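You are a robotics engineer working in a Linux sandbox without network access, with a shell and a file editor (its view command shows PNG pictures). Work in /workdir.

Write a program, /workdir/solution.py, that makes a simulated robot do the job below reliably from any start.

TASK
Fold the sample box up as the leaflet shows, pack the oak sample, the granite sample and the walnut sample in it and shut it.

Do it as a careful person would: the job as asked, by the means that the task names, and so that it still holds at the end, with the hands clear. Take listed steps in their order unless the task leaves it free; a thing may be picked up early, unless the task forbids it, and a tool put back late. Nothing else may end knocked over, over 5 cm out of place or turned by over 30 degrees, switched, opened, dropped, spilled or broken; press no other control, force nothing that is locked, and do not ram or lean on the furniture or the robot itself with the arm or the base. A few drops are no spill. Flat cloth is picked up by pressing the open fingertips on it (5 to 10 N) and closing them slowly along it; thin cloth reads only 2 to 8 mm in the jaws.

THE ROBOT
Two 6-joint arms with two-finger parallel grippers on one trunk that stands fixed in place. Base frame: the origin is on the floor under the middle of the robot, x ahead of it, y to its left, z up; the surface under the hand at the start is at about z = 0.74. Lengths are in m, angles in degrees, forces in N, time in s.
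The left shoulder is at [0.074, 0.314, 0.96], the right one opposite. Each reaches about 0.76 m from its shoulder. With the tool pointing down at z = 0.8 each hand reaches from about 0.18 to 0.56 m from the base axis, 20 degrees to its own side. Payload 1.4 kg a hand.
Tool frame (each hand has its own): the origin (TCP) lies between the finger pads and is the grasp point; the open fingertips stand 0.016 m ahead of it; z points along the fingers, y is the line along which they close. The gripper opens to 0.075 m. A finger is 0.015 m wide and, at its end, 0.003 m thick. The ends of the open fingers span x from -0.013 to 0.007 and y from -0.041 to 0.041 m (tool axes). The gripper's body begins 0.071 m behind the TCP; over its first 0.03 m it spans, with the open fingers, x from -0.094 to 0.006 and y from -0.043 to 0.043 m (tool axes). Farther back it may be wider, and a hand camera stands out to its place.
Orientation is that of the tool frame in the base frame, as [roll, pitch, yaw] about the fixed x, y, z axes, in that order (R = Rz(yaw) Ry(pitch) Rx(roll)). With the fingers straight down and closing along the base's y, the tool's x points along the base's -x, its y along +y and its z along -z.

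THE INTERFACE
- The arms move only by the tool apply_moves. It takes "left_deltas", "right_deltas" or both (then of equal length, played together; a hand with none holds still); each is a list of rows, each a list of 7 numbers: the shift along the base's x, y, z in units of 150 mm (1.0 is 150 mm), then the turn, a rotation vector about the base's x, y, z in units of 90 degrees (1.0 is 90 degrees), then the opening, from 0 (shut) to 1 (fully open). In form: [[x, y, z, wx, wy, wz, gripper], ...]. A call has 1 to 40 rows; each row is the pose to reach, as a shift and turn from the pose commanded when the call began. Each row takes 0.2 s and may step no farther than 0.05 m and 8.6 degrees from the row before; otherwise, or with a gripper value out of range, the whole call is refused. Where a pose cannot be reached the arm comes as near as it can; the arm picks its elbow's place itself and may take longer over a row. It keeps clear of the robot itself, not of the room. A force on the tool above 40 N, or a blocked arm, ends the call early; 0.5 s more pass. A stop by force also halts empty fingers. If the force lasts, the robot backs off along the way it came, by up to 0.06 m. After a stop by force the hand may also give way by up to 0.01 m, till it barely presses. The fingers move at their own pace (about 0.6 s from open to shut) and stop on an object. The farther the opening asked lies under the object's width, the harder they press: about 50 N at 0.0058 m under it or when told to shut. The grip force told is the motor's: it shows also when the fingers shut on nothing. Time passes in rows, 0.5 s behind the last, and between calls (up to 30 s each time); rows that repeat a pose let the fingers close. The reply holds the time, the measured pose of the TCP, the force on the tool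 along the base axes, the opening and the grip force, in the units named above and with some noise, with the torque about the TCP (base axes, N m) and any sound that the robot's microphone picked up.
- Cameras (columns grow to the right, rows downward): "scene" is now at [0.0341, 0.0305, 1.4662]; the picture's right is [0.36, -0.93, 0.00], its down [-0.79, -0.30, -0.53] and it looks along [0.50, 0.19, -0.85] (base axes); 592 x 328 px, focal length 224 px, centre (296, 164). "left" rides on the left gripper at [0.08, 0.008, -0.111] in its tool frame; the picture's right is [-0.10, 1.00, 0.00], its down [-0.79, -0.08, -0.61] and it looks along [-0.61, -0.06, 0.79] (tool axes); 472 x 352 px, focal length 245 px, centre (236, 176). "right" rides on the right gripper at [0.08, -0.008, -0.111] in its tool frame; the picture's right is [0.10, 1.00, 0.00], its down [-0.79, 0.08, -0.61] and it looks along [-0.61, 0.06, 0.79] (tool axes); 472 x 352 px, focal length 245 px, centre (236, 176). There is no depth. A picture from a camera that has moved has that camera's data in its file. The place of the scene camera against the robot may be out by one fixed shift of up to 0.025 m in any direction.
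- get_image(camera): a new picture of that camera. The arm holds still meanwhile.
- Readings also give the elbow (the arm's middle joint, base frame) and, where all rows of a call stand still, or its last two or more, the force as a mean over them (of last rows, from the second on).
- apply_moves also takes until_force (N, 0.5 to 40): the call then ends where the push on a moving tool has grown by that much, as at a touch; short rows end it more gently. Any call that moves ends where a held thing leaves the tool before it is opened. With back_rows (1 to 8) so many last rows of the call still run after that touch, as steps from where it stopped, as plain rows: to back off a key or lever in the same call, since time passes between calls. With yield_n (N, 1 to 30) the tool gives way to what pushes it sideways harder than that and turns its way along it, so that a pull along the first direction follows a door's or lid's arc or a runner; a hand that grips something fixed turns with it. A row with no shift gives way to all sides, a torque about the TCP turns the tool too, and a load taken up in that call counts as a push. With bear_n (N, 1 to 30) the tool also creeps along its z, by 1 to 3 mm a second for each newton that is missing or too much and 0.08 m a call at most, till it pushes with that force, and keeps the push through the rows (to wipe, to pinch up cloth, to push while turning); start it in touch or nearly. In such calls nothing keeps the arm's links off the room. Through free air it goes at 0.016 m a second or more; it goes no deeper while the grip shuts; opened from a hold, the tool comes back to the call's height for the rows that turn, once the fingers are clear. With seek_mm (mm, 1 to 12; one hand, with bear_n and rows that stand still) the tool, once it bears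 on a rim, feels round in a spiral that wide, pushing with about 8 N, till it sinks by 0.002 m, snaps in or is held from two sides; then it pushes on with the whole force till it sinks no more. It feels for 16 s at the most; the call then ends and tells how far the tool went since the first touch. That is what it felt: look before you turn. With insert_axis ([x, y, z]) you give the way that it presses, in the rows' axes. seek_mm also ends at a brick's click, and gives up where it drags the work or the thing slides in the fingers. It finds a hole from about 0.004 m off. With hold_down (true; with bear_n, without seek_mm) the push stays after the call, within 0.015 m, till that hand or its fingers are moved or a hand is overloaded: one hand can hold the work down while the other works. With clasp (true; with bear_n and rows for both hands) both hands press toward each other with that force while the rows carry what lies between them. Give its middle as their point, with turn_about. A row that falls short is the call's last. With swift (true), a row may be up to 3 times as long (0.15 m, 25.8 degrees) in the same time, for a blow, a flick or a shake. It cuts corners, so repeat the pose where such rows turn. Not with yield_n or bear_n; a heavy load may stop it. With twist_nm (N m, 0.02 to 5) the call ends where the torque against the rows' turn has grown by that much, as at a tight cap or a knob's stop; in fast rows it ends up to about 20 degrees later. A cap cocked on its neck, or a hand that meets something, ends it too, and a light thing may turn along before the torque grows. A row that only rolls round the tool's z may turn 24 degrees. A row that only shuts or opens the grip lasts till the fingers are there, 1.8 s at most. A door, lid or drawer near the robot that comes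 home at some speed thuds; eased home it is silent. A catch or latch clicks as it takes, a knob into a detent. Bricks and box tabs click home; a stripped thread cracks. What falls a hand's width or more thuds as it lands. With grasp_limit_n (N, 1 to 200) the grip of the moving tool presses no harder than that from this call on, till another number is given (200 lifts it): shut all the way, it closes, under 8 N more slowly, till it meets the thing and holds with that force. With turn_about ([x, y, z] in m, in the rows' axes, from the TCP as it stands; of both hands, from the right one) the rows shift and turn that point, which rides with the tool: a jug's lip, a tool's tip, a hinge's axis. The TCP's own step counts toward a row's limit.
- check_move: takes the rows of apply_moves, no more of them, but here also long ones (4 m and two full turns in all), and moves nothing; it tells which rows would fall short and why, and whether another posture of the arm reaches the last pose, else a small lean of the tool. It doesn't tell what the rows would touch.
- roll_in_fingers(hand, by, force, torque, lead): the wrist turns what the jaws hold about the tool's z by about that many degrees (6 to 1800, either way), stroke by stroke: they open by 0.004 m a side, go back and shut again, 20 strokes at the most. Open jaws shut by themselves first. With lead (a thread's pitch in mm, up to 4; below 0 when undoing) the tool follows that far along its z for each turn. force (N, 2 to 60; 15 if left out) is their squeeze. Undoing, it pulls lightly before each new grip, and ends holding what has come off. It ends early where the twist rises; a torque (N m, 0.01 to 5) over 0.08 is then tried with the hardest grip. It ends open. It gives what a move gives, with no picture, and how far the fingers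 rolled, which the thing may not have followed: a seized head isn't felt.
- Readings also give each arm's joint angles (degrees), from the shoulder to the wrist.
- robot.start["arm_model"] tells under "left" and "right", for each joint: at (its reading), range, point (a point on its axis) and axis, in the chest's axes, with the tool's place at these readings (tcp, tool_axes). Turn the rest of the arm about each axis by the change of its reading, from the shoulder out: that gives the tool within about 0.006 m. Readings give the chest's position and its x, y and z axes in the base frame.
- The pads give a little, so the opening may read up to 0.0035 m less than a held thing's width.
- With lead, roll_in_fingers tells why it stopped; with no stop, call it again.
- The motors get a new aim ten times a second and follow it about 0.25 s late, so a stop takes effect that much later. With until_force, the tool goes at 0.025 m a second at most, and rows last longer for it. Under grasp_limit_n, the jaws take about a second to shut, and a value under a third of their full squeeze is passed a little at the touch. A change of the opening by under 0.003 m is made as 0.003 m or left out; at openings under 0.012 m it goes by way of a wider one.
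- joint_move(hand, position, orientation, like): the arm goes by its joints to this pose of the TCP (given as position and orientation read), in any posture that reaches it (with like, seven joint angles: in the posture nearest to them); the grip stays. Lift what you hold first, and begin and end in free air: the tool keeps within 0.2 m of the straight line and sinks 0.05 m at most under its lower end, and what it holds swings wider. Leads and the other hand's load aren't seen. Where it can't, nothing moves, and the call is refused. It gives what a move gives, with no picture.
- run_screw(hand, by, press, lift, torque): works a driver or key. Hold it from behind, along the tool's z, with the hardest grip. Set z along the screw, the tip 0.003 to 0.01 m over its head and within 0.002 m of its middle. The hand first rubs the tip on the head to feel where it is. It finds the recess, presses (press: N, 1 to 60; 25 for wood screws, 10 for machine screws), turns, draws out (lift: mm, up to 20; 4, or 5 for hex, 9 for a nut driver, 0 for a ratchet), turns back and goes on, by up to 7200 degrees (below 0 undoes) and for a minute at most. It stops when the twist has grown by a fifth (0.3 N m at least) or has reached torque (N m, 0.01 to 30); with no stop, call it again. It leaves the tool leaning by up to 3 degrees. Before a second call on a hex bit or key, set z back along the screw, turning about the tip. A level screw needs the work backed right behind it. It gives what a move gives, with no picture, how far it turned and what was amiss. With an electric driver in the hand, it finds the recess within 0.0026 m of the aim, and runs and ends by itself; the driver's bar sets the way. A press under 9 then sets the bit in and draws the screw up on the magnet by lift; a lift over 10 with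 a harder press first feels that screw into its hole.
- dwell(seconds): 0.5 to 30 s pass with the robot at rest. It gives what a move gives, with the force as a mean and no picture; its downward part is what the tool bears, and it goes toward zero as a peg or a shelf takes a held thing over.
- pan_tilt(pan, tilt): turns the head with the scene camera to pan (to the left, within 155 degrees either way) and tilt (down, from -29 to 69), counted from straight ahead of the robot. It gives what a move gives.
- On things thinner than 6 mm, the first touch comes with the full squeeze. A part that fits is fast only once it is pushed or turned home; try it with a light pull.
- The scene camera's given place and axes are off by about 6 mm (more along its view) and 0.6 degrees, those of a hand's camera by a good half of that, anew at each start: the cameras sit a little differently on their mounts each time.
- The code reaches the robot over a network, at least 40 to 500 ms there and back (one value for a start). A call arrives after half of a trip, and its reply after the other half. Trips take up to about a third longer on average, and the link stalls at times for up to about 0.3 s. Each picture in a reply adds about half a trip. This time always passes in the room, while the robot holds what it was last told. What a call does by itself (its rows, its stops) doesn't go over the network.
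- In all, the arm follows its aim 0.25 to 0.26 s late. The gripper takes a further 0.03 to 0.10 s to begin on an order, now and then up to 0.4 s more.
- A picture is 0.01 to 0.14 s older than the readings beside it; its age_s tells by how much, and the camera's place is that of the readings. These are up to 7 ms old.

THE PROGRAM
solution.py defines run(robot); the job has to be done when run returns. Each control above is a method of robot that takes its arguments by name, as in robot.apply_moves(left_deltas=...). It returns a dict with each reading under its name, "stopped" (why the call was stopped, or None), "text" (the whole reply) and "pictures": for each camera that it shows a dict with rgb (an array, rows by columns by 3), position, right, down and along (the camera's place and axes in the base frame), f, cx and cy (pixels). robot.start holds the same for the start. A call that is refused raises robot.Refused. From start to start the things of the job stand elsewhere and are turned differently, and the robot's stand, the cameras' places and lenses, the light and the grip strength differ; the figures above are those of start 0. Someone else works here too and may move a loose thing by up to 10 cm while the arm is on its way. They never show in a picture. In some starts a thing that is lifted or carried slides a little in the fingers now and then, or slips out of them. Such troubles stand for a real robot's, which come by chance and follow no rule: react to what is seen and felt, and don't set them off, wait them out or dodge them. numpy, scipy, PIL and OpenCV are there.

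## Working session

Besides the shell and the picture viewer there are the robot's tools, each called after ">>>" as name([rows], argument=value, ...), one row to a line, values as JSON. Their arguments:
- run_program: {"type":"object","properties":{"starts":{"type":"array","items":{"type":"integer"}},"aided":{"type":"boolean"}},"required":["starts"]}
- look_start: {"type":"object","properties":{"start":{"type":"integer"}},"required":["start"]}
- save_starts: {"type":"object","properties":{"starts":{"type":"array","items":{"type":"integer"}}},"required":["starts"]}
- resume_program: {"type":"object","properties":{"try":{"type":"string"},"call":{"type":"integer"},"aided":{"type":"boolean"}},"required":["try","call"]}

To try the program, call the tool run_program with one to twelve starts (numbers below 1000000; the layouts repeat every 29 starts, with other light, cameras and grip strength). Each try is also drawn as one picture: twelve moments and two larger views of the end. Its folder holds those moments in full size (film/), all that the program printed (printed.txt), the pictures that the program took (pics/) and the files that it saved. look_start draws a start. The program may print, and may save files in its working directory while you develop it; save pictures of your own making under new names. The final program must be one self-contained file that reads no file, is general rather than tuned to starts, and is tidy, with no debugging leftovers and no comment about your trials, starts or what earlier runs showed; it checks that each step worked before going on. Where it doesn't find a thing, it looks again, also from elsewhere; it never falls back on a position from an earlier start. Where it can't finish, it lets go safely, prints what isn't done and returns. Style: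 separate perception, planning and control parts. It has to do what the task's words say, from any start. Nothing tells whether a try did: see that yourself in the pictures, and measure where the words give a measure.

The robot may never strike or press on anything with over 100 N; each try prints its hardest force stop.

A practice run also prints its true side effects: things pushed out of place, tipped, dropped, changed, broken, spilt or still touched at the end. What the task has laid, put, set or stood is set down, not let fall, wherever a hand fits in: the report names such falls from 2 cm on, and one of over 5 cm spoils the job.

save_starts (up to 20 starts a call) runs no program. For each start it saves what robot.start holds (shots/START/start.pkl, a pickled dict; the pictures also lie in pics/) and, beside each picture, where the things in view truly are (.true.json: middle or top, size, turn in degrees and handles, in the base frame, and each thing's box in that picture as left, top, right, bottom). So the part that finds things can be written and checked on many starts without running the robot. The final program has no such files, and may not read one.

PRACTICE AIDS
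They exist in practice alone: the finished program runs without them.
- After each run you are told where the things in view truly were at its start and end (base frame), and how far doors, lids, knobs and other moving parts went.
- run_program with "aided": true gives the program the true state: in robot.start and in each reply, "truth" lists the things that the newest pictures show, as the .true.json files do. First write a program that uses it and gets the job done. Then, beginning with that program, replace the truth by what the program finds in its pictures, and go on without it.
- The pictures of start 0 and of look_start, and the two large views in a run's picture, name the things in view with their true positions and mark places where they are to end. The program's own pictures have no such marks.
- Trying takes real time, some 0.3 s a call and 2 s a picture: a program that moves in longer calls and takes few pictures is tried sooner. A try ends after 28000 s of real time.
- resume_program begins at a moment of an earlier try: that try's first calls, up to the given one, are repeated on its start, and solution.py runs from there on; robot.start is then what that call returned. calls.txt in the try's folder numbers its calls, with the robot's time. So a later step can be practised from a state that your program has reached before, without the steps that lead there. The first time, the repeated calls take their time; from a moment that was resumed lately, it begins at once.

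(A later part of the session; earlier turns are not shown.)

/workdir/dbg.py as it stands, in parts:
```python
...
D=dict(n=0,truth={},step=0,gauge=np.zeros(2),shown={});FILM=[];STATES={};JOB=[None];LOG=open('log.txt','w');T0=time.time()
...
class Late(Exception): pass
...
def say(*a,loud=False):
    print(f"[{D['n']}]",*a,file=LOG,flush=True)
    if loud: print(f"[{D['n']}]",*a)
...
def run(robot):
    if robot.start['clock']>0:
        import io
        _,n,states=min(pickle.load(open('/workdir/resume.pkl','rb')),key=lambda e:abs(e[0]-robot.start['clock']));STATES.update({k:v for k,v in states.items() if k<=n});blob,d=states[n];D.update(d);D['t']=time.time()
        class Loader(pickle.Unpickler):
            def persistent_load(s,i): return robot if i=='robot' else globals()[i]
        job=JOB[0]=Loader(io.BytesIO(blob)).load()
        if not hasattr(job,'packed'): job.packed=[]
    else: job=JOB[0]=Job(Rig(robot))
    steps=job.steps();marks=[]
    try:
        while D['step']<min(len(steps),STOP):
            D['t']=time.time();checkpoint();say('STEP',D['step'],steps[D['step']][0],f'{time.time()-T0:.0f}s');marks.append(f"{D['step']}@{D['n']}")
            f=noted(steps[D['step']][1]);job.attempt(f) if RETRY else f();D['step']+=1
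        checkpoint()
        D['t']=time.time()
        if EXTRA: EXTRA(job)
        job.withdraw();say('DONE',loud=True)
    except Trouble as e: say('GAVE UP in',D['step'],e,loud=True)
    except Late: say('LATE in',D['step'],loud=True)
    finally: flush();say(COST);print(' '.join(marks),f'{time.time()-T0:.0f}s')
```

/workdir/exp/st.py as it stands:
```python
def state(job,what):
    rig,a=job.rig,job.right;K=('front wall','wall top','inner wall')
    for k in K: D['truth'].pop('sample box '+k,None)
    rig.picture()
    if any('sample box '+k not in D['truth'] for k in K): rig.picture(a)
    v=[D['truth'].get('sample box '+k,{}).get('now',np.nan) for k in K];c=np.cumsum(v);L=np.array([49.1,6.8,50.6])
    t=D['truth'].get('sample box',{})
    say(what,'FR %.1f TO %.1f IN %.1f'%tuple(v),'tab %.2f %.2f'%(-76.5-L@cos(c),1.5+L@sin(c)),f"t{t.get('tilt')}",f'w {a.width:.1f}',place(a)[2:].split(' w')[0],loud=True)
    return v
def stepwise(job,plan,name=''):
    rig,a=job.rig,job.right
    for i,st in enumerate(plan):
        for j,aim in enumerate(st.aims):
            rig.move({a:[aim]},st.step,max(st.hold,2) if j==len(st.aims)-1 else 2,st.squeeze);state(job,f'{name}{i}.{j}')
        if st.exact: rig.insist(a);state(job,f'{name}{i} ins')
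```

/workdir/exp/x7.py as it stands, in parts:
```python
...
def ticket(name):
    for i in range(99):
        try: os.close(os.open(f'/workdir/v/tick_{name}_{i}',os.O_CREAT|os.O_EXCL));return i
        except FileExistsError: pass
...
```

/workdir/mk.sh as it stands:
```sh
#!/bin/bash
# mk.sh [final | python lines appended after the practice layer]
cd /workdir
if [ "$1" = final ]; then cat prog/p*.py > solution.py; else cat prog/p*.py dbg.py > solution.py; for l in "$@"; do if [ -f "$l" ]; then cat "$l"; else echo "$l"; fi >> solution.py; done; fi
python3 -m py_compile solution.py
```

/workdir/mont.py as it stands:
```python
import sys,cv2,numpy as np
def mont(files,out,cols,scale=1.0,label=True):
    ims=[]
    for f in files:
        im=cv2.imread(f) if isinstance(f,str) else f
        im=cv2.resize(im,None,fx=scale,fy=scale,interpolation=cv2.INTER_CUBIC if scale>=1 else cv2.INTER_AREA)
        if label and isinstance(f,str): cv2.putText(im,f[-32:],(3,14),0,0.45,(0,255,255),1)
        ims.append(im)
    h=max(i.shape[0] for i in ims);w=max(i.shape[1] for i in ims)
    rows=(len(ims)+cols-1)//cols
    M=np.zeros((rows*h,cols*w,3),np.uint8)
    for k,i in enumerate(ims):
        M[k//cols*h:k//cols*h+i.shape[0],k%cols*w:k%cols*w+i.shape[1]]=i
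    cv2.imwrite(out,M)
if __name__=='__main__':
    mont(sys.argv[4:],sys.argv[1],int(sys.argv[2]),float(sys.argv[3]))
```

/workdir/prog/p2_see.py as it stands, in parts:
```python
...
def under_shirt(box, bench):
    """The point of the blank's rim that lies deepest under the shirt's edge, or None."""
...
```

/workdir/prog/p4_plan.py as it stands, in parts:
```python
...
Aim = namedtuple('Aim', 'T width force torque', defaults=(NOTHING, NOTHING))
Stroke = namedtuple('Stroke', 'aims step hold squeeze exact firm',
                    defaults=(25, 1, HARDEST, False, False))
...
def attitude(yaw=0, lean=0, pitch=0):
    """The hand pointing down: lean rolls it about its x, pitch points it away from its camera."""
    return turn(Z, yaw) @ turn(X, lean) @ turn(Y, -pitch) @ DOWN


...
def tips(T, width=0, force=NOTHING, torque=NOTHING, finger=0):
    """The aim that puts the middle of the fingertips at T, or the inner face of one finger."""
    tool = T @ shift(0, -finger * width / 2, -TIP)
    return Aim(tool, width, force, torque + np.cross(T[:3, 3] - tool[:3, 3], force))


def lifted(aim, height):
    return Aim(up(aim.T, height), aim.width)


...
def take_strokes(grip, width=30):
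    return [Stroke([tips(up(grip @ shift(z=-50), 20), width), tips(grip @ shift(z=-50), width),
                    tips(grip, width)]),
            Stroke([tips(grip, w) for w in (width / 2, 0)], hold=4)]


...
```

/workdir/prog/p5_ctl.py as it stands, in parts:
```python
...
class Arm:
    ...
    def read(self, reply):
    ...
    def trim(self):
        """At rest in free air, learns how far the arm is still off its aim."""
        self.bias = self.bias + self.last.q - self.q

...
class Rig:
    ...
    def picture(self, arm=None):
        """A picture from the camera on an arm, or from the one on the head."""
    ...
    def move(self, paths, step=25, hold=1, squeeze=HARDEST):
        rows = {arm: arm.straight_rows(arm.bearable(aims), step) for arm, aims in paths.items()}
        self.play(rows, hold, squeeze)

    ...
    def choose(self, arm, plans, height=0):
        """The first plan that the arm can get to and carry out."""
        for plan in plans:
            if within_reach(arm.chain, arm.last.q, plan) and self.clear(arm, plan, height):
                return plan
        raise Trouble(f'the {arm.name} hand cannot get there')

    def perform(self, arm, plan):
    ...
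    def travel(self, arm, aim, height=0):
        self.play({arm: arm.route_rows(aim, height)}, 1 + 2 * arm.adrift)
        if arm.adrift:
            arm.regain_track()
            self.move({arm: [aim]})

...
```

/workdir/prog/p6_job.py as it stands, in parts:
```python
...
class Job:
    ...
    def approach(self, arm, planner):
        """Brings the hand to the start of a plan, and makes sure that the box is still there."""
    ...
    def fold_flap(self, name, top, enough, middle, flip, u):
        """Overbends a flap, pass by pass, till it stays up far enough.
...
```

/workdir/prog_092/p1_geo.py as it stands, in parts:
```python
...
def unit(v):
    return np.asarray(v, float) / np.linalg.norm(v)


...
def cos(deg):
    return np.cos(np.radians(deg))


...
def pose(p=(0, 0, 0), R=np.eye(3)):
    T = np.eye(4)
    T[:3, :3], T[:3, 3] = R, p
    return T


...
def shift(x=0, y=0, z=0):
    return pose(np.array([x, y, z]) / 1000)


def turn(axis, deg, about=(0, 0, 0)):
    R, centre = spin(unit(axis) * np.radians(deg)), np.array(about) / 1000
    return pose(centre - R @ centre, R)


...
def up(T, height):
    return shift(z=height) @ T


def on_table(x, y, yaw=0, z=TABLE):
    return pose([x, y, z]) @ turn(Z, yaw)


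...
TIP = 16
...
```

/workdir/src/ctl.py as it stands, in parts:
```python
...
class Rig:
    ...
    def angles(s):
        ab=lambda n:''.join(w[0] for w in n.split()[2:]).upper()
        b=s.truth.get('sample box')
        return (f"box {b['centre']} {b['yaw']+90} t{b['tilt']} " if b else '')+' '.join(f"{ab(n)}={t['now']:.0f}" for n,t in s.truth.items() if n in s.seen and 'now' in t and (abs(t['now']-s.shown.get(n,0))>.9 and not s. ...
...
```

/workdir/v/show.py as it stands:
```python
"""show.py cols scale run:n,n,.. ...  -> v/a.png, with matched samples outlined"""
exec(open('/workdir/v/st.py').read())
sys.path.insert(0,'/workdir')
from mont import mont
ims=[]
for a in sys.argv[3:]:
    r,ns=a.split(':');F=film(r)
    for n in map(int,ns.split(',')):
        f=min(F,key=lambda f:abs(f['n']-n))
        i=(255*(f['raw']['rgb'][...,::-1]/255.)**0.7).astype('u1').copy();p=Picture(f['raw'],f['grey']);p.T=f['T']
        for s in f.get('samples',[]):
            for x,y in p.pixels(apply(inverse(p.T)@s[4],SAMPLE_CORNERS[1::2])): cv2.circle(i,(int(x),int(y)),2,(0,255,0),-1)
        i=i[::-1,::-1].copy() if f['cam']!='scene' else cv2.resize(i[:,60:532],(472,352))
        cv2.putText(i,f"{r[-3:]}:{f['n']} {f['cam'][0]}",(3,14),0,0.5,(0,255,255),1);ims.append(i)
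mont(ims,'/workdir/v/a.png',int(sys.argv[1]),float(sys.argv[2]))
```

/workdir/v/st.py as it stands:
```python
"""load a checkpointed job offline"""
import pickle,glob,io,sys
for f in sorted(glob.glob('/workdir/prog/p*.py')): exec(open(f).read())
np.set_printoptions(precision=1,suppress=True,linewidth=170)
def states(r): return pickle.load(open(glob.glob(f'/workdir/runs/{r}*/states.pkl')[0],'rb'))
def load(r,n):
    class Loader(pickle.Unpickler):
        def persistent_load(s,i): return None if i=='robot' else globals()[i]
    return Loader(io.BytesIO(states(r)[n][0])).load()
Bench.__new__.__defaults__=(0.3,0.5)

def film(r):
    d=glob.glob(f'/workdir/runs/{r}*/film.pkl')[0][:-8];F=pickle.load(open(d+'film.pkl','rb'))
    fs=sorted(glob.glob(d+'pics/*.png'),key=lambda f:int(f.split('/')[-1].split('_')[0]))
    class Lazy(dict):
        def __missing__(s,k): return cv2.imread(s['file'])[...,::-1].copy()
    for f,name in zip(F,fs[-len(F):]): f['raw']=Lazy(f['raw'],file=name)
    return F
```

```bash
cd /workdir; ls runs/086_start145/pics runs/086_start174/pics | tr '\n' ' '; python3 v/show.py 3 1 086_start145:29,32,50,53,71,74 086_start174:29,32,47; cat runs/086_start145/log.txt | cut -c1-200 | sed -n 1,60p
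```

```text
runs/086_start145/pics: 000_left.json 000_left.png 000_right.json 000_right.png 000_scene.json 000_scene.png 005_scene.json 005_scene.png 007_right.json 007_right.png 010_right.json 010_right.png 012_right.json 012_right.png 015_right.json 015_right.png 017_right.json 017_right.png 020_right.json 020_right.png 022_right.json 022_right.png 025_right.json 025_right.png 027_right.json 027_right.png 031_scene.json 031_scene.png 032_scene.json 032_scene.png 036_right.json 036_right.png 052_right.json 052_right.png 056_right.json 056_right.png 058_scene.json 058_scene.png 062_right.json 062_right.png 067_right.json 067_right.png 079_right.json 079_right.png 083_right.json 083_right.png 084_scene.json 084_scene.png 087_right.json 087_right.png 093_right.json 093_right.png  runs/086_start174/pics: 000_left.json 000_left.png 000_right.json 000_right.png 000_scene.json 000_scene.png 005_scene.json 005_scene.png 007_right.json 007_right.png 010_right.json 010_right.png 012_right.json 012_right.png 015_right.json 015_right.png 017_right.json 017_right.png 020_right.json 020_right.png 022_right.json 022_right.png 025_right.json 025_right.png 027_right.json 027_right.png 031_scene.json 031_scene.png 032_scene.json 032_scene.png 036_right.json 036_right.png 055_scene.json 055_scene.png 060_right.json 060_right.png [0] STEP 0 finding the blank 0s
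[4]   track 250 0.84 0.1s
[4] search at 0.410 -0.084 -7 off [ 2.2 -1.6] 0.0 t0
[23] calibration 9 [-0.1 -0.2  0.2  2.1 -0.3  3.5  0.7 -0.3  0.3 -0.   0.3 -0.  -2.9  1.1  3.6 -0.4  0.1 -0.2]
[25]   track 252 0.84 0.1s
[25] search at 0.410 -0.084 -7 off [ 2.2 -1.8] 0.0 t0
[25] bench [ 190. -418.   66.  238.  518.] gauge [-9.9  2.6] head [  2.    6.6 -11.4]
[25] STEP 1 folding up the far side 48s
[26] variant 0 [0.3 0.1 0.7] shirt [(array([387., 223., 751.]), None)] box [408. -82. 742.] -97.0 49s
[30] check: right hand would fall short: (row 7: the arm would meet the robot's body; short by 0.017 m and 1.0 degrees; no clear posture reach
[33] says: right hand out of reach, approached as far as the arm can: row 13 (row 13: the arm would meet the robot's body; short by 0.012 m and 0.0 degrees)
[33] no view a hand has fallen short
[37]     r tip [-27   3  20] err [2 3 9] [ 1 -1  0] F [-1  0  3] w50/50 
[38]     r tip [-34  -1   2] err [-4 -1 -1] [1 0 0] F [ 1  2 11] w50/50 
[39]     r tip [-29 -45   2] err [ -3 -10  -1] [-1  0  0] F [0 6 6] w50/50 
[40]     r tip [-24 -37  60] err [ 2 -2  7] [ 0 -1  0] F [-1 -1 -3] w50/50 
[46]   track 332 0.86 0.2s
[46] look at 0.399 -0.102 -7 off [ 0.9 -1.5] 0.1 t0
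[47] pressed and drawn shirt [(array([386., 208., 751.]), None)] box [ 408. -103.  742.] -97.0 222s
[58]     r tip [-150  105    8] err [0 1 0] [0 0 0] F [0 1 2] w0/0 
[59]     r tip [-150  104    1] err [0 0 1] [0 0 0] F [-2 -3  6] w0/0 
[60]     r tip [-144   79    1] err [ 2 15  1] [3 0 0] F [1 5 1] w0/0 
[61]     r tip [-148   65   50] err [-2  2  0] [0 1 0] F [-3 -4  0] w0/0 
[67]   track 392 0.84 0.2s
[67] look at 0.419 -0.106 2 off [ 1.1 -1.2] -0.2 t0
[68] edge pushed shirt [(array([382., 196., 751.]), None)] box [ 428. -107.  742.] -88.0 400s
[76] LATE in 1
[76] {'apply_moves': [33, 391.1], 'pan_tilt': [2, 3.5], 'get_image': [23, 19.9], 'check_move': [18, 7.1]}
```

View /workdir/v/a.png

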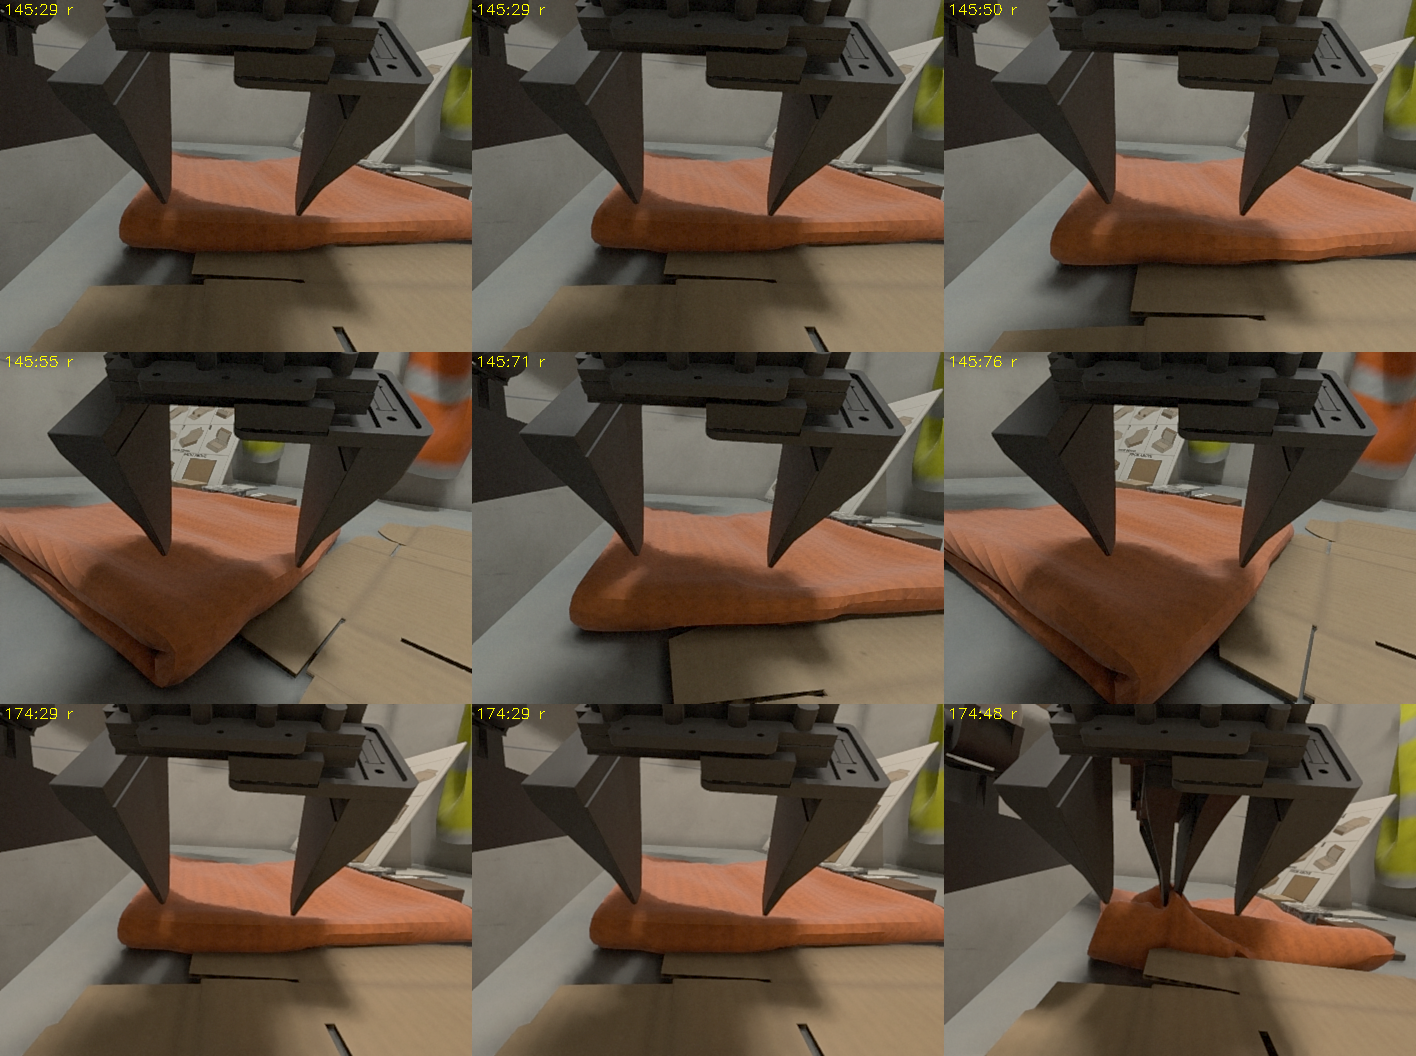

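```bash
cd /workdir; sed -n '/under \[/,$p' runs/086_start152/log.txt | cut -c1-200 | head -30; echo; sed -n '/under \[/,$p' runs/086_start130/log.txt | cut -c1-200 | head -24; cat runs/086_start174/log.txt | cut -c1-200 | sed -n 8,40p; python3 - <<'P'
import pickle,glob
exec(open('/workdir/v/st.py').read())
import json
for s in range(29):
    fs=glob.glob(f'/workdir/shots/{s}/pics/*scene.true.json')
    if not fs: continue
    T=json.load(open(fs[0]));T=T if isinstance(T,list) else T.get('things',T)
    d={t['name']:t for t in T}
    b=d['sample box'];sh=[t for n,t in d.items() if 'shirt' in n][0]
    print(s,np.round(b['centre'],3),b['yaw'],np.round(sh['centre'],3),[ (n[11:],t['now'],np.round(t['centre'],3).tolist()) for n,t in d.items() if 'now' in t and abs(t['now'])>0.25])
P
```

```text
[114] under [ 0.4 -0.   0.7]
[117]   hover 121 0.98 [ 0.5 -1.8 -0.3]
[118]     r tip [  32 -116   22] err [2 0 0] [0 0 0] F [0 0 2] w50/50 
[119]     r tip [  32 -114   22] err [2 1 0] [0 0 0] F [-2  0  3] w2/0 
[120]     r tip [ 162 -259   25] err [-2 -3  2] [-1  0  0] F [ 8 -2  0] w2/0 
[121] LATE in 1
[121] {'apply_moves': [65, 1450.6], 'pan_tilt': [2, 4.0], 'get_image': [31, 32.8], 'check_move': [22, 16.0]}

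[63] under [ 0.3 -0.1  0.7]
[66]   hover 116 0.94 [ 0.2 -2.1 -0.2]
[67]     r tip [  31 -118   23] err [1 1 1] [0 0 0] F [0 0 3] w50/50 
[68]     r tip [  30 -116   23] err [1 2 1] [0 0 0] F [-1 -1  3] w2/0 
[69]     r tip [ 216 -172   25] err [ 1 -1  2] [-1  0  0] F [7 0 0] w2/0 
[70]     r tip [ 213 -170   21] err [-2  1 -1] [0 0 0] F [-1  0 -2] w50/50 
[71]     r tip [ 215 -171   83] err [0 1 1] [-1  0  0] F [-2  0 -2] w50/50 
[77]   track 275 0.63 0.2s
[77] look at 0.399 -0.441 48 off [ 2.3 -3. ] 0.3 t0 FE+ 0/4
[77] pinch ('side', -1) 65->157 anchor 49
[80]   hover 67 0.78 [ 1.3 -0.4  0.3]
[81]     r tip [  2 -89  -2] err [ 0  1 -5] [0 0 0] F [-1  0 26] w75/75 
[82]     r tip [  1 -79  -3] err [-1  9 -6] [2 0 0] F [ 1 -5 22] w60/59 
[84]     r tip [ -1 -90  60] err [-2  0 -1] [0 0 0] F [ 1  1 -2] w75/75 
[90]   track 304 0.65 0.5s
[90] look at 0.398 -0.440 49 off [ 2.5 -2.8] 0.5 t0 FE+ 0/4 S- 76/76
[90] pinch ('side', -1) 76->157 anchor 58
[93]   hover 70 0.80 [1.  0.1 0.3]
[94]     r tip [  3 -80  -2] err [ 2  1 -5] [0 0 0] F [ 0 -4 25] w75/75 
[95]     r tip [  2 -71  -2] err [ 1  8 -5] [2 0 0] F [ 0 -4 20] w60/59 
[96]     r tip [  1 -82  61] err [ 0 -1  1] [0 1 1] F [ 1 -2 -3] w75/75 
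[102]   track 305 0.65 0.5s
[102] look at 0.397 -0.438 49 off [ 2.3 -3.5] -0.2 t0 FE+ 0/4 S- 80/80 FE- -3/-2 BE- -3/-3
[102] pinch ('side', -1) 80->159 anchor 62
[25] STEP 1 folding up the far side 51s
[26] variant 1 [0.3 0.1 0.7] shirt [(array([387., 223., 751.]), None)] box [408. -82. 742.] -97.0 52s
[30] check: right hand would fall short: (row 7: the arm would meet the robot's body; short by 0.018 m and 1.0 degrees; no clear posture reach
[33] says: right hand out of reach, approached as far as the arm can: row 12 (row 12: the arm would meet the robot's body; short by 0.004 m and 0.0 degrees)
[33] no view a hand has fallen short
[38]     l tip [-96 183  35] err [ 0 -2  1] [0 0 0] F [1 1 4] w60/60 
[39]     l tip [-102  186    6] err [-6  0  2] [0 1 0] F [ 0  1 12] w60/60 
[40] says: stopped in row 6 (left hand): the held thing left the tool; the commanded pose is now the measured one
[41] says: stopped in row 3 (left hand): the held thing left the tool; the commanded pose is now the measured one
[42]     l tip [-102  185    4] err [-6 -1  0] [ 0  1 -1] F [-1  0 12] w8/0 
[43]     l tip [-97 186  47] err [-1  0 -2] [ 0  0 -1] F [-2  0 -3] w7/0 
[44] shirt lifted shirt [(array([384., 220., 756.]), None)] box [412. -82. 755.] -98.0 855s
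[56] check: right hand would fall short: (row 2: the arm would meet the other arm; short by 0.004 m and 1.0 degrees; no clear posture reaches 
[56] no view the right hand cannot get there
[57] says: right hand out of reach, approached as far as the arm can: row 2 (row 2: the arm would meet the other arm; short by 0.01 m and 0.0 degrees)
[57] TROUBLE a hand has fallen short ['fold_far_side:2348', 'shirt_test:2340', 'park:1720', 'park:1659', 'travel:1652', 'play:1589']
[60] LATE in 1
[60] {'apply_moves': [27, 1313.4], 'pan_tilt': [2, 3.2], 'get_image': [15, 26.5], 'check_move': [15, 92.1]}
0 [ 0.4 -0.1  0.7] -97.0 [0.4 0.2 0.8] [('left front ear', 1.6, [0.322, 0.056, 0.744])]
1 [ 0.5 -0.3  0.7] -102.0 [0.4 0.1 0.8] []
2 [ 0.5 -0.3  0.7] -126.0 [0.4 0.1 0.8] []
3 [ 0.4 -0.3  0.7] -110.0 [0.3 0.2 0.8] []
4 [ 0.5 -0.2  0.7] -80.0 [0.4 0.2 0.8] []Traceback (most recent call last):
  File "<stdin>", line 9, in <module>
IndexError: list index out of range
```

```bash
cd /workdir; rm -f v/tick_*; cat > exp/x11.py <<'P'
import os
def ticket(name):
    for i in range(99):
        try: os.close(os.open(f'/workdir/v/tick_{name}_{i}',os.O_CREAT|os.O_EXCL));return i
        except FileExistsError: pass
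def report(job,what):
    job.rig.picture();t=D['truth'];n=[k for k in t if 'shirt' in k][0];r,l=job.right,job.left
    e=t.get('sample box left front ear',{})
    say(what,'shirt',np.round(np.array(t[n]['centre'])*1000)[:2],'box',np.round(np.array(t['sample box']['centre'])*1000)[:2],t['sample box']['yaw'],'ear',e.get('now'),
        'r',np.round((r.T-r.last.aim.T)[:3,3]*1000),np.round(r.load[:3]),'l',np.round((l.T-l.last.aim.T)[:3,3]*1000),np.round(l.load[:3]),f'{time.time()-T0:.0f}s',loud=True)
def shirt_test(job,v,point):
    rig,L,R=job.rig,job.left,job.right;b=job.bench
    say('variant',v,'point',point*1000,'edge',b.shirt,b.shirt_front,loud=True)
    x=np.clip(point[0],b.shirt_front+0.04,b.shirt_back-0.04)
    def pins(w):
        for pitch in (15,25,5,35):
            T=on_table(x,point[1]+0.025)@shift(z=8)@attitude(-90,0,pitch)
            yield [Stroke([tips(up(T,70),w),tips(up(T,32),w)]),Stroke([tips(T,w),tips(T,w,-28*Z)],15,1)]
    def takes(box):
        outward=35*cos(box.angles['side',-1])
        for pitch in (0,-15,15,-30):
            grip=box.pose@shift(30,-101.5-outward,22)@attitude(pitch=pitch)
            yield take_strokes(grip,50)+[Stroke([tips(shift(y=-100)@grip)])]
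    plan=job.approach(R,takes);rig.perform(R,plan[:2]);grip=plan[1].aims[-1].T@shift(z=TIP)
    way=unit((grip[:3,3]-point)*[1,1,0]-0.1*Y);report(job,'taken')
    if v in (0,1,3):
        plan=rig.choose(L,pins(0 if v!=1 else 50));rig.travel(L,plan[0].aims[0],100);L.trim();rig.perform(L,plan);report(job,'pinned')
    about=point*1000
    if v in (0,1):
        for d in (25,50,75,100):
            rig.move({R:[tips(pose(way*d/1000)@grip)]},13,0);report(job,f'pull{d}')
    else:
        for d in ((10,20,30,40) if v==2 else (25,50,75)):
            rig.move({R:[tips(pose(way*d/1000)@turn(Z,a,about)@grip) for a in ((9,-9,9,-9,0) if v==2 else (6,-6,0))]},25,0);report(job,f'wiggle{d}')
    if v!=2: rig.move({L:[lifted(L.last.aim,50)]},25,0);report(job,'unpinned')
    rig.move({R:[Aim(shift(y=-25)@R.last.aim.T,0)]},13,0);report(job,'further')
    raise Late()
def fold_far_side(job):
    job.fold_flap(('side', -1), 132, 56, 0, -1, 0)
    point=under_shirt(job.box,job.bench)
    k=int(round(job.bench.shirt*20+10))
    shirt_test(job,(0,1,2,3)[ticket(str(k))%4],point)
Job.fold_far_side=fold_far_side
LIMIT=[1100,1100]
P
./mk.sh exp/x11.py; python3 -c "
print([(s,s%29) for s in range(100,200) if s%29 in (0,7,14)])"
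```

```text
[(101, 14), (116, 0), (123, 7), (130, 14), (145, 0), (152, 7), (159, 14), (174, 0), (181, 7), (188, 14)]
```

>>> run_program(starts=[116,145,174,29,101,123,130,152], aided=true)

```text
start 116: the program ran to its end; ended at 204 s after 97 calls; force stops 0; side effects: none; picture: runs/099_start116/film.png
truly, at the start (base frame, m): sample box middle [0.408, -0.082, 0.742], turned -97.0 degrees; oak sample middle [0.595, 0.387, 0.76], turned 175.0 degrees; sample box inside top [0.409, -0.083, 0.744], turned -97.0 degrees; granite sample middle [0.586, 0.281, 0.76], turned 175.0 degrees; walnut sample middle [0.577, 0.175, 0.759], turned 175.0 degrees; sample box wall top middle [0.28, -0.066, 0.742], turned to -0.0 degrees (shut 90.0, open 0.0); sample box inner wall middle [0.252, -0.062, 0.743], turned to -0.0 degrees (shut 90.0, open 0.0); sample box front wall middle [0.307, -0.069, 0.742], turned to -0.0 degrees (shut 90.0, open 0.0); sample box left front ear middle [0.322, 0.056, 0.744], turned to 1.6 degrees (shut 90.0, open 0.0); orange work t-shirt middle [0.387, 0.223, 0.751], its own corners (two of the hem, then the upper outer ends) [[0.342, 0.38, 0.749], [0.434, 0.38, 0.75], [0.487, 0.278, 0.75], [0.286, 0.278, 0.75]], the middle of its top edge [0.387, 0.406, 0.742], 28% lying open; sample box right front ear middle [0.29, -0.194, 0.742], turned to -0.0 degrees (shut 90.0, open 0.0); sample box left side middle [0.424, 0.043, 0.743], turned to 0.1 degrees (shut 90.0, open 0.0); sample box right side middle [0.391, -0.207, 0.742], turned to 0.0 degrees (shut 90.0, open 0.0); sample box back wall middle [0.508, -0.095, 0.742], turned to 0.0 degrees (shut 90.0, open 0.0); sample box left back ear middle [0.524, 0.03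, 0.743], turned to -0.0 degrees (shut 90.0, open 0.0); sample box right back ear middle [0.491, -0.22, 0.742], turned to 0.0 degrees (shut 90.0, open 0.0)
truly, at the end (base frame, m): sample box middle [0.414, -0.064, 0.742], turned -97.0 degrees; oak sample middle [0.595, 0.387, 0.76], turned 175.0 degrees; sample box inside top [0.415, -0.065, 0.743], turned -97.0 degrees; granite sample middle [0.586, 0.281, 0.76], turned 175.0 degrees; walnut sample middle [0.577, 0.175, 0.759], turned 175.0 degrees; orange work t-shirt middle [0.387, 0.224, 0.751], its own corners (two of the hem, then the upper outer ends) [[0.342, 0.38, 0.748], [0.434, 0.38, 0.75], [0.487, 0.278, 0.75], [0.286, 0.278, 0.75]], the middle of its top edge [0.387, 0.406, 0.742], 28% lying open; sample box left front ear middle [0.326, 0.073, 0.743], turned to 1.0 degrees (shut 90.0, open 0.0); sample box right front ear middle [0.299, -0.162, 0.764], turned to -0.1 degrees (shut 90.0, open 0.0); sample box right side middle [0.401, -0.174, 0.764], turned to 68.5 degrees (shut 90.0, open 0.0); sample box left side middle [0.428, 0.061, 0.742], turned to 1.4 degrees (shut 90.0, open 0.0); sample board middle [0.586, 0.281, 0.746], turned 175.0 degrees; sample box right back ear middle [0.501, -0.186, 0.764], turned to -0.0 degrees (shut 90.0, open 0.0); sample box inner wall middle [0.258, -0.046, 0.742], turned to -0.0 degrees (shut 90.0, open 0.0); sample box wall top middle [0.285, -0.05, 0.742], turned to -0.1 degrees (shut 90.0, open 0.0); sample box front wall middle [0.313, -0.053, 0.742], turned to 0.1 degrees (shut 90.0, open 0.0); sample box left back ear middle [0.528, 0.049, 0.742], turned to 0.0 degrees (shut 90.0, open 0.0)
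truly, parts that move: sample box wall top turns from 90 (shut) to 0 (open) degrees: -0 at the start, -0.1 to -0 on the way, -0.1 at the end; sample box inner wall turns from 90 (shut) to 0 (open) degrees: -0 at the start, -0 to -0 on the way, -0 at the end; sample box front wall turns from 90 (shut) to 0 (open) degrees: -0 at the start, -0 to 0.1 on the way, 0.1 at the end; sample box left front ear turns from 90 (shut) to 0 (open) degrees: 1.6 at the start, 1 to 2.1 on the way, 1 at the end; sample box right front ear turns from 90 (shut) to 0 (open) degrees: -0 at the start, -0.1 to -0 on the way, -0.1 at the end; sample box left side turns from 90 (shut) to 0 (open) degrees: 0.1 at the start, 0.1 to 1.9 on the way, 1.4 at the end; sample box right side turns from 90 (shut) to 0 (open) degrees: 0 at the start, 0 to 68.5 on the way, 68.5 at the end; sample box back wall turns from 90 (shut) to 0 (open) degrees: 0 at the start, 0 to 0 on the way, 0 at the end
[88] search at 0.405 -0.074 -3 off [  0.1 -13.7] 4.0 t0 S- 87/68 FE- 7/-0 BE- -16/-0
[97] search at 0.405 -0.074 -3 off [  0. -14.] 4.0 t0 S- 88/68 FE- 7/-0 BE- -14/-0
[97] TROUBLE the box does not look as it should ['fold_far_side:2368', 'fold_flap:1915', 'look:1783']
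[97] GAVE UP in 1 the box does not look as it should
0@0 1@25 581s

start 145: the program ran to its end; ended at 247 s after 130 calls; force stops 2, the hardest at 40 N; side effects: none; picture: runs/099_start145/film.png
truly, at the start (base frame, m): sample box middle [0.408, -0.082, 0.742], turned -97.0 degrees; oak sample middle [0.595, 0.387, 0.76], turned 175.0 degrees; sample box inside top [0.409, -0.083, 0.744], turned -97.0 degrees; granite sample middle [0.586, 0.281, 0.76], turned 175.0 degrees; walnut sample middle [0.577, 0.175, 0.759], turned 175.0 degrees; sample box front wall middle [0.307, -0.069, 0.742], turned to -0.0 degrees (shut 90.0, open 0.0); sample box wall top middle [0.28, -0.066, 0.742], turned to -0.0 degrees (shut 90.0, open 0.0); orange work t-shirt middle [0.387, 0.223, 0.751], its own corners (two of the hem, then the upper outer ends) [[0.342, 0.38, 0.749], [0.434, 0.38, 0.75], [0.487, 0.278, 0.75], [0.286, 0.278, 0.75]], the middle of its top edge [0.387, 0.406, 0.742], 28% lying open; sample box inner wall middle [0.252, -0.062, 0.743], turned to -0.0 degrees (shut 90.0, open 0.0); sample box right front ear middle [0.29, -0.194, 0.742], turned to -0.0 degrees (shut 90.0, open 0.0); sample box left front ear middle [0.322, 0.056, 0.744], turned to 1.6 degrees (shut 90.0, open 0.0); sample box right side middle [0.391, -0.207, 0.742], turned to 0.0 degrees (shut 90.0, open 0.0); sample box left side middle [0.424, 0.043, 0.743], turned to 0.1 degrees (shut 90.0, open 0.0); sample box back wall middle [0.508, -0.095, 0.742], turned to 0.0 degrees (shut 90.0, open 0.0); sample box right back ear middle [0.491, -0.22, 0.742], turned to 0.0 degrees (shut 90.0, open 0.0); sample box left back ear middle [0.524, 0.03, 0.743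], turned to -0.0 degrees (shut 90.0, open 0.0)
truly, at the end (base frame, m): sample box middle [0.417, -0.05, 0.742], turned -95.0 degrees; oak sample middle [0.595, 0.387, 0.76], turned 175.0 degrees; sample box inside top [0.419, -0.05, 0.743], turned -95.0 degrees; granite sample middle [0.586, 0.281, 0.76], turned 175.0 degrees; walnut sample middle [0.577, 0.175, 0.759], turned 175.0 degrees; orange work t-shirt middle [0.386, 0.226, 0.751], its own corners (two of the hem, then the upper outer ends) [[0.342, 0.38, 0.748], [0.434, 0.38, 0.75], [0.487, 0.278, 0.75], [0.286, 0.279, 0.749]], the middle of its top edge [0.387, 0.406, 0.742], 27% lying open; sample box left front ear middle [0.326, 0.085, 0.744], turned to 2.0 degrees (shut 90.0, open 0.0); sample box right front ear middle [0.305, -0.156, 0.762], turned to -0.1 degrees (shut 90.0, open 0.0); sample box left side middle [0.428, 0.076, 0.743], turned to 1.7 degrees (shut 90.0, open 0.0); sample box right side middle [0.407, -0.166, 0.761], turned to 53.0 degrees (shut 90.0, open 0.0); sample board middle [0.586, 0.281, 0.746], turned 175.0 degrees; sample box inner wall middle [0.261, -0.036, 0.742], turned to -0.0 degrees (shut 90.0, open 0.0); sample box wall top middle [0.288, -0.038, 0.742], turned to -0.1 degrees (shut 90.0, open 0.0); sample box right back ear middle [0.507, -0.174, 0.761], turned to 0.0 degrees (shut 90.0, open 0.0); sample box front wall middle [0.316, -0.041, 0.742], turned to -0.2 degrees (shut 90.0, open 0.0); sample box left back ear middle [0.529, 0.067, 0.743], turned to 0.7 degrees (shut 90.0, open 0.0)
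truly, parts that move: sample box front wall turns from 90 (shut) to 0 (open) degrees: -0 at the start, -0.2 to 0.3 on the way, -0.2 at the end; sample box wall top turns from 90 (shut) to 0 (open) degrees: -0 at the start, -0.1 to -0 on the way, -0.1 at the end; sample box inner wall turns from 90 (shut) to 0 (open) degrees: -0 at the start, -0.1 to -0 on the way, -0 at the end; sample box right front ear turns from 90 (shut) to 0 (open) degrees: -0 at the start, -0.1 to -0 on the way, -0.1 at the end; sample box left front ear turns from 90 (shut) to 0 (open) degrees: 1.6 at the start, 1.3 to 2.5 on the way, 2 at the end; sample box right side turns from 90 (shut) to 0 (open) degrees: 0 at the start, 0 to 97 on the way, 53 at the end; sample box left side turns from 90 (shut) to 0 (open) degrees: 0.1 at the start, 0.1 to 1.9 on the way, 1.7 at the end; sample box back wall turns from 90 (shut) to 0 (open) degrees: 0 at the start, 0 to 0.4 on the way, 0.1 at the end
[43] says: stopped in row 7 (right hand): the force on the tool passed its limit at 40 N (the readings are from after the stop); the commanded pose is now the measured one
[72] says: stopped in row 9 (right hand): the force on the tool passed its limit at 40 N (the readings are from after the stop); the commanded pose is now the measured one
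[98] search at 0.406 -0.075 -2 off [  0.9 -16.3] 3.8 t0 S- 60/28
[110] says: stopped in row 24 (right hand): the held thing left the tool; the commanded pose is now the measured one
[120] search at 0.409 -0.068 0 off [  1.4 -20.7] 5.3 t0 S- 85/53 FE- 9/-0 BE- -11/0
[130] search at 0.408 -0.068 0 off [  1.4 -20.5] 5.4 t0 S- 85/53 FE- 9/-0 BE- -11/0
[130] TROUBLE the box does not look as it should ['fold_far_side:2368', 'fold_flap:1915', 'look:1783']
[130] GAVE UP in 1 the box does not look as it should
0@0 1@25 939s

start 174: the program ran to its end; ended at 202 s after 105 calls; force stops 0; side effects: work tee was pushed out of place; sample box right side is still touched; sample box does not stay where it was left; picture: runs/099_start174/film.png
truly, at the start (base frame, m): sample box middle [0.408, -0.082, 0.742], turned -97.0 degrees; oak sample middle [0.595, 0.387, 0.76], turned 175.0 degrees; sample box inside top [0.409, -0.082, 0.744], turned -97.0 degrees; granite sample middle [0.586, 0.281, 0.76], turned 175.0 degrees; walnut sample middle [0.577, 0.176, 0.759], turned 175.0 degrees; sample box front wall middle [0.307, -0.069, 0.742], turned to -0.0 degrees (shut 90.0, open 0.0); sample box wall top middle [0.28, -0.066, 0.742], turned to -0.0 degrees (shut 90.0, open 0.0); sample box inner wall middle [0.252, -0.062, 0.743], turned to -0.0 degrees (shut 90.0, open 0.0); sample box right front ear middle [0.29, -0.194, 0.742], turned to -0.0 degrees (shut 90.0, open 0.0); sample box left front ear middle [0.322, 0.056, 0.744], turned to 1.6 degrees (shut 90.0, open 0.0); sample box right side middle [0.392, -0.207, 0.742], turned to 0.0 degrees (shut 90.0, open 0.0); sample box left side middle [0.424, 0.043, 0.743], turned to 0.1 degrees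 (shut 90.0, open 0.0); sample box back wall middle [0.508, -0.095, 0.742], turned to 0.0 degrees (shut 90.0, open 0.0); sample box right back ear middle [0.491, -0.22, 0.742], turned to 0.0 degrees (shut 90.0, open 0.0); sample box left back ear middle [0.524, 0.03, 0.743], turned to -0.0 degrees (shut 90.0, open 0.0); sample box lid middle [0.603, -0.107, 0.742], turned to 0.0 degrees (shut 90.0, open 0.0)
truly, at the end (base frame, m): sample box middle [0.442, -0.173, 0.743], turned -95.0 degrees; oak sample middle [0.595, 0.387, 0.76], turned 175.0 degrees; sample box inside top [0.444, -0.173, 0.744], turned -95.0 degrees; granite sample middle [0.586, 0.281, 0.76], turned 175.0 degrees; walnut sample middle [0.577, 0.176, 0.759], turned 175.0 degrees; sample box right side middle [0.433, -0.277, 0.767], turned to 83.1 degrees (shut 90.0, open 0.0); sample box right back ear middle [0.534, -0.286, 0.766], turned to 0.2 degrees (shut 90.0, open 0.0); orange work t-shirt middle [0.393, 0.148, 0.751], its own corners (two of the hem, then the upper outer ends) [[0.335, 0.301, 0.748], [0.423, 0.309, 0.75], [0.487, 0.212, 0.75], [0.288, 0.194, 0.75]], the middle of its top edge [0.376, 0.331, 0.742], 28% lying open; sample box right front ear middle [0.331, -0.269, 0.767], turned to -0.1 degrees (shut 90.0, open 0.0); sample box back wall middle [0.543, -0.182, 0.742], turned to 0.5 degrees (shut 90.0, open 0.0); sample box left front ear middle [0.351, -0.039, 0.746], turned to 1.2 degrees (shut 90.0, open 0.0); sample box right lid wing middle [0.632, -0.306, 0.742], turned to 0.3 degrees (shut 90.0, open 0.0); sample box front wall middle [0.341, -0.165, 0.744], turned to 0.4 degrees (shut 90.0, open 0.0); sample box wall top middle [0.313, -0.162, 0.744], turned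 to 0.0 degrees (shut 90.0, open 0.0); sample box lid middle [0.639, -0.19, 0.742], turned to -0.0 degrees (shut 90.0, open 0.0); sample box inner wall middle [0.286, -0.16, 0.745], turned to 0.0 degrees (shut 90.0, open 0.0)
truly, parts that move: sample box front wall turns from 90 (shut) to 0 (open) degrees: -0 at the start, -0 to 0.5 on the way, 0.4 at the end; sample box wall top turns from 90 (shut) to 0 (open) degrees: -0 at the start, -0.1 to -0 on the way, 0 at the end; sample box inner wall turns from 90 (shut) to 0 (open) degrees: -0 at the start, -0 to -0 on the way, 0 at the end; sample box right front ear turns from 90 (shut) to 0 (open) degrees: -0 at the start, -0.1 to -0 on the way, -0.1 at the end; sample box left front ear turns from 90 (shut) to 0 (open) degrees: 1.6 at the start, -3.6 to 2.9 on the way, 1.2 at the end; sample box right side turns from 90 (shut) to 0 (open) degrees: 0 at the start, 0 to 87.2 on the way, 83.1 at the end; sample box left side turns from 90 (shut) to 0 (open) degrees: 0.1 at the start, 0.1 to 2.1 on the way, 1.5 at the end; sample box back wall turns from 90 (shut) to 0 (open) degrees: 0 at the start, -0.2 to 2.6 on the way, 0.5 at the end
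[76] search at 0.405 -0.077 -2 off [  1.1 -17.3] 4.0 t0 S- 79/55 FE- 8/-0 BE- -8/0
[82] variant 0 point [306.2  93.2 740. ] edge 0.066 0.23800000000000002
[88] taken shirt [387. 224.] box [417. -73.] -96.0 ear 1.5 r [4. 6. 8.] [3. 1. 5.] l [-4. -3. -1.] [ 0. -0.  0.] 518s
[93] pinned shirt [387. 223.] box [416. -74.] -96.0 ear 1.5 r [3. 5. 8.] [1. 0. 5.] l [-5.  4. -8.] [-1.  1. 25.] 604s
[95] pull25 shirt [387. 223.] box [418. -87.] -96.0 ear 2.7 r [-1. 13.  9.] [-2.  4.  2.] l [-5.  4. -8.] [-1.  1. 25.] 661s
[97] pull50 shirt [387. 222.] box [420. -90.] -96.0 ear -0.5 r [-6. 30.  9.] [-8.  5.  3.] l [-5.  4. -8.] [-0.  1. 24.] 709s
[99] pull75 shirt [389. 212.] box [ 426. -103.] -96.0 ear -2.2 r [-7. 38.  9.] [-10.   8.   2.] l [ 0. -6. -8.] [-1. -0. 23.] 771s
[101] pull100 shirt [392. 199.] box [ 432. -118.] -95.0 ear -3.6 r [-7. 46. 10.] [-4.  8.  2.] l [  7. -17. -10.] [ 0. -2. 17.] 823s
[103] unpinned shirt [393. 170.] box [ 438. -146.] -95.0 ear 1.4 r [-2. 22.  9.] [-3.  4.  5.] l [ 1. -7.  2.] [ 2. -2. -3.] 906s
[105] further shirt [393. 148.] box [ 442. -173.] -95.0 ear 1.2 r [ 2. 21.  9.] [1. 4. 3.] l [ 2. -7.  3.] [-0. -1. -2.] 930s
[105] LATE in 1
0@0 1@25 930s

start 29: the program ran to its end; ended at 223 s after 126 calls; force stops 0; side effects: work tee was pushed out of place; sample box right side is still touched; picture: runs/099_start29/film.png
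truly, at the start (base frame, m): sample box middle [0.408, -0.082, 0.742], turned -97.0 degrees; oak sample middle [0.595, 0.387, 0.76], turned 175.0 degrees; sample box inside top [0.409, -0.083, 0.744], turned -97.0 degrees; granite sample middle [0.586, 0.281, 0.76], turned 175.0 degrees; walnut sample middle [0.577, 0.175, 0.759], turned 175.0 degrees; sample box wall top middle [0.28, -0.066, 0.742], turned to -0.0 degrees (shut 90.0, open 0.0); sample box inner wall middle [0.252, -0.062, 0.743], turned to -0.0 degrees (shut 90.0, open 0.0); sample box front wall middle [0.307, -0.069, 0.742], turned to -0.0 degrees (shut 90.0, open 0.0); sample box left front ear middle [0.322, 0.056, 0.744], turned to 1.6 degrees (shut 90.0, open 0.0); sample box right front ear middle [0.29, -0.194, 0.742], turned to -0.0 degrees (shut 90.0, open 0.0); sample box left side middle [0.424, 0.043, 0.743], turned to 0.1 degrees (shut 90.0, open 0.0); sample box right side middle [0.391, -0.207, 0.742], turned to 0.0 degrees (shut 90.0, open 0.0); sample box back wall middle [0.508, -0.095, 0.742], turned to 0.0 degrees (shut 90.0, open 0.0); sample box left back ear middle [0.524, 0.03, 0.743], turned to -0.0 degrees (shut 90.0, open 0.0); sample box right back ear middle [0.491, -0.22, 0.742], turned to 0.0 degrees (shut 90.0, open 0.0); orange work t-shirt middle [0.387, 0.223, 0.751], its own corners (two of the hem, then the upper outer ends) [[0.342, 0.38, 0.749], [0.434, 0.38, 0.75], [0.487, 0.278, 0.75], [0.286, 0.278, 0.75]], the middle of its top edge [0.387, 0.406, 0.742], 28% lying open
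truly, at the end (base frame, m): sample box middle [0.437, -0.193, 0.743], turned -95.0 degrees; oak sample middle [0.595, 0.387, 0.76], turned 175.0 degrees; sample box inside top [0.438, -0.194, 0.744], turned -95.0 degrees; granite sample middle [0.586, 0.281, 0.76], turned 175.0 degrees; walnut sample middle [0.577, 0.175, 0.759], turned 175.0 degrees; sample box right side middle [0.427, -0.296, 0.767], turned to 87.0 degrees (shut 90.0, open 0.0); sample box right back ear middle [0.528, -0.305, 0.766], turned to 0.2 degrees (shut 90.0, open 0.0); sample box back wall middle [0.537, -0.203, 0.741], turned to 0.8 degrees (shut 90.0, open 0.0); orange work t-shirt middle [0.393, 0.158, 0.751], its own corners (two of the hem, then the upper outer ends) [[0.339, 0.312, 0.748], [0.428, 0.318, 0.75], [0.488, 0.219, 0.75], [0.29, 0.206, 0.75]], the middle of its top edge [0.381, 0.34, 0.742], 28% lying open; sample box right front ear middle [0.325, -0.286, 0.769], turned to -0.0 degrees (shut 90.0, open 0.0); sample box right lid wing middle [0.625, -0.327, 0.742], turned to 0.4 degrees (shut 90.0, open 0.0); sample box front wall middle [0.336, -0.184, 0.744], turned to 0.0 degrees (shut 90.0, open 0.0); sample box left front ear middle [0.346, -0.058, 0.745], turned to 0.4 degrees (shut 90.0, open 0.0); sample box wall top middle [0.308, -0.181, 0.745], turned to 0.0 degrees (shut 90.0, open 0.0); sample box lid middle [0.633, -0.212, 0.741], turned to -0.0 degrees (shut 90.0, open 0.0); sample box inner wall middle [0.281, -0.179, 0.745], turned to 0.0 degrees (shut 90.0, open 0.0)
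truly, parts that move: sample box wall top turns from 90 (shut) to 0 (open) degrees: -0 at the start, -0 to -0 on the way, 0 at the end; sample box inner wall turns from 90 (shut) to 0 (open) degrees: -0 at the start, -0 to -0 on the way, 0 at the end; sample box front wall turns from 90 (shut) to 0 (open) degrees: -0 at the start, -0.2 to 0.2 on the way, 0 at the end; sample box left front ear turns from 90 (shut) to 0 (open) degrees: 1.6 at the start, -8 to 2.4 on the way, 0.4 at the end; sample box right front ear turns from 90 (shut) to 0 (open) degrees: -0 at the start, -0 to -0 on the way, -0 at the end; sample box left side turns from 90 (shut) to 0 (open) degrees: 0.1 at the start, 0.1 to 1.7 on the way, 1.4 at the end; sample box right side turns from 90 (shut) to 0 (open) degrees: 0 at the start, 0 to 88.8 on the way, 87 at the end; sample box back wall turns from 90 (shut) to 0 (open) degrees: 0 at the start, 0 to 2.5 on the way, 0.8 at the end
[76] search at 0.400 -0.079 -3 off [ -0.9 -12.3] 3.6 t0 S- 57/30
[97] search at 0.400 -0.080 -3 off [ -0.1 -12.8] 3.7 t0 S- 83/66 FE- 7/-0 BE- -9/0
[103] variant 1 point [302.9  84.8 740. ] edge 0.066 0.234
[109] taken shirt [387. 223.] box [412. -79.] -97.0 ear 2.1 r [1. 2. 0.] [-2. -1.  3.] l [-1. -3. -0.] [ 0. -0. -1.] 692s
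[114] pinned shirt [387. 222.] box [412. -80.] -97.0 ear 1.4 r [1. 1. 0.] [-1. -1.  3.] l [-5.  4. -6.] [ 2.  2. 25.] 758s
[116] pull25 shirt [387. 222.] box [414. -88.] -96.0 ear 0.2 r [-3. 13.  1.] [-7.  2.  2.] l [-5.  4. -6.] [ 0.  1. 24.] 803s
[118] pull50 shirt [387. 217.] box [417. -97.] -96.0 ear -1.9 r [-7. 26.  2.] [-7.  5.  1.] l [-5.  3. -6.] [-0.  1. 25.] 847s
[120] pull75 shirt [387. 205.] box [ 419. -110.] -95.0 ear -5.8 r [-11.  35.   3.] [-9.  6.  2.] l [-2. -4. -7.] [ 2. -2. 23.] 923s
[122] pull100 shirt [389. 190.] box [ 422. -125.] -95.0 ear -8.0 r [-14.  42.   4.] [-9.  8.  1.] l [  2. -15.  -7.] [ 2. -2. 19.] 959s
[124] unpinned shirt [393. 157.] box [ 433. -161.] -96.0 ear 0.4 r [-6. 12.  2.] [-6.  2.  2.] l [ 0. -4.  2.] [-1.  0. -2.] 1009s
[126] further shirt [393. 158.] box [ 437. -193.] -95.0 ear 0.4 r [-3.  6.  1.] [-7.  2.  2.] l [ 0. -4.  2.] [-0.  1. -2.] 1026s
[126] LATE in 1
0@0 1@25 1026s

start 101: the program ran to its end; ended at 51 s after 27 calls; force stops 0; side effects: none; picture: runs/099_start101/film.png
truly, at the start (base frame, m): sample box middle [0.374, -0.258, 0.742], turned -112.0 degrees; oak sample middle [0.586, 0.134, 0.758], turned 170.0 degrees; sample box inside top [0.375, -0.259, 0.743], turned -112.0 degrees; granite sample middle [0.568, 0.029, 0.758], turned 170.0 degrees; walnut sample middle [0.55, -0.075, 0.758], turned 170.0 degrees; sample box front wall middle [0.28, -0.22, 0.742], turned to -0.0 degrees (shut 90.0, open 0.0); sample box wall top middle [0.254, -0.21, 0.742], turned to -0.0 degrees (shut 90.0, open 0.0); sample box inner wall middle [0.229, -0.2, 0.742], turned to -0.0 degrees (shut 90.0, open 0.0); sample box left front ear middle [0.326, -0.103, 0.743], turned to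 2.0 degrees (shut 90.0, open 0.0); sample box left side middle [0.421, -0.141, 0.742], turned to 0.0 degrees (shut 90.0, open 0.0); sample box right front ear middle [0.232, -0.337, 0.742], turned to -0.0 degrees (shut 90.0, open 0.0); sample box back wall middle [0.468, -0.296, 0.741], turned to 0.0 degrees (shut 90.0, open 0.0); sample box right side middle [0.326, -0.375, 0.742], turned to 0.0 degrees (shut 90.0, open 0.0); sample box left back ear middle [0.514, -0.179, 0.742], turned to 0.0 degrees (shut 90.0, open 0.0); sample box right back ear middle [0.42, -0.413, 0.741], turned to 0.0 degrees (shut 90.0, open 0.0); sample box leaflet middle [0.704, 0.41, 0.875], turned -90.0 degrees
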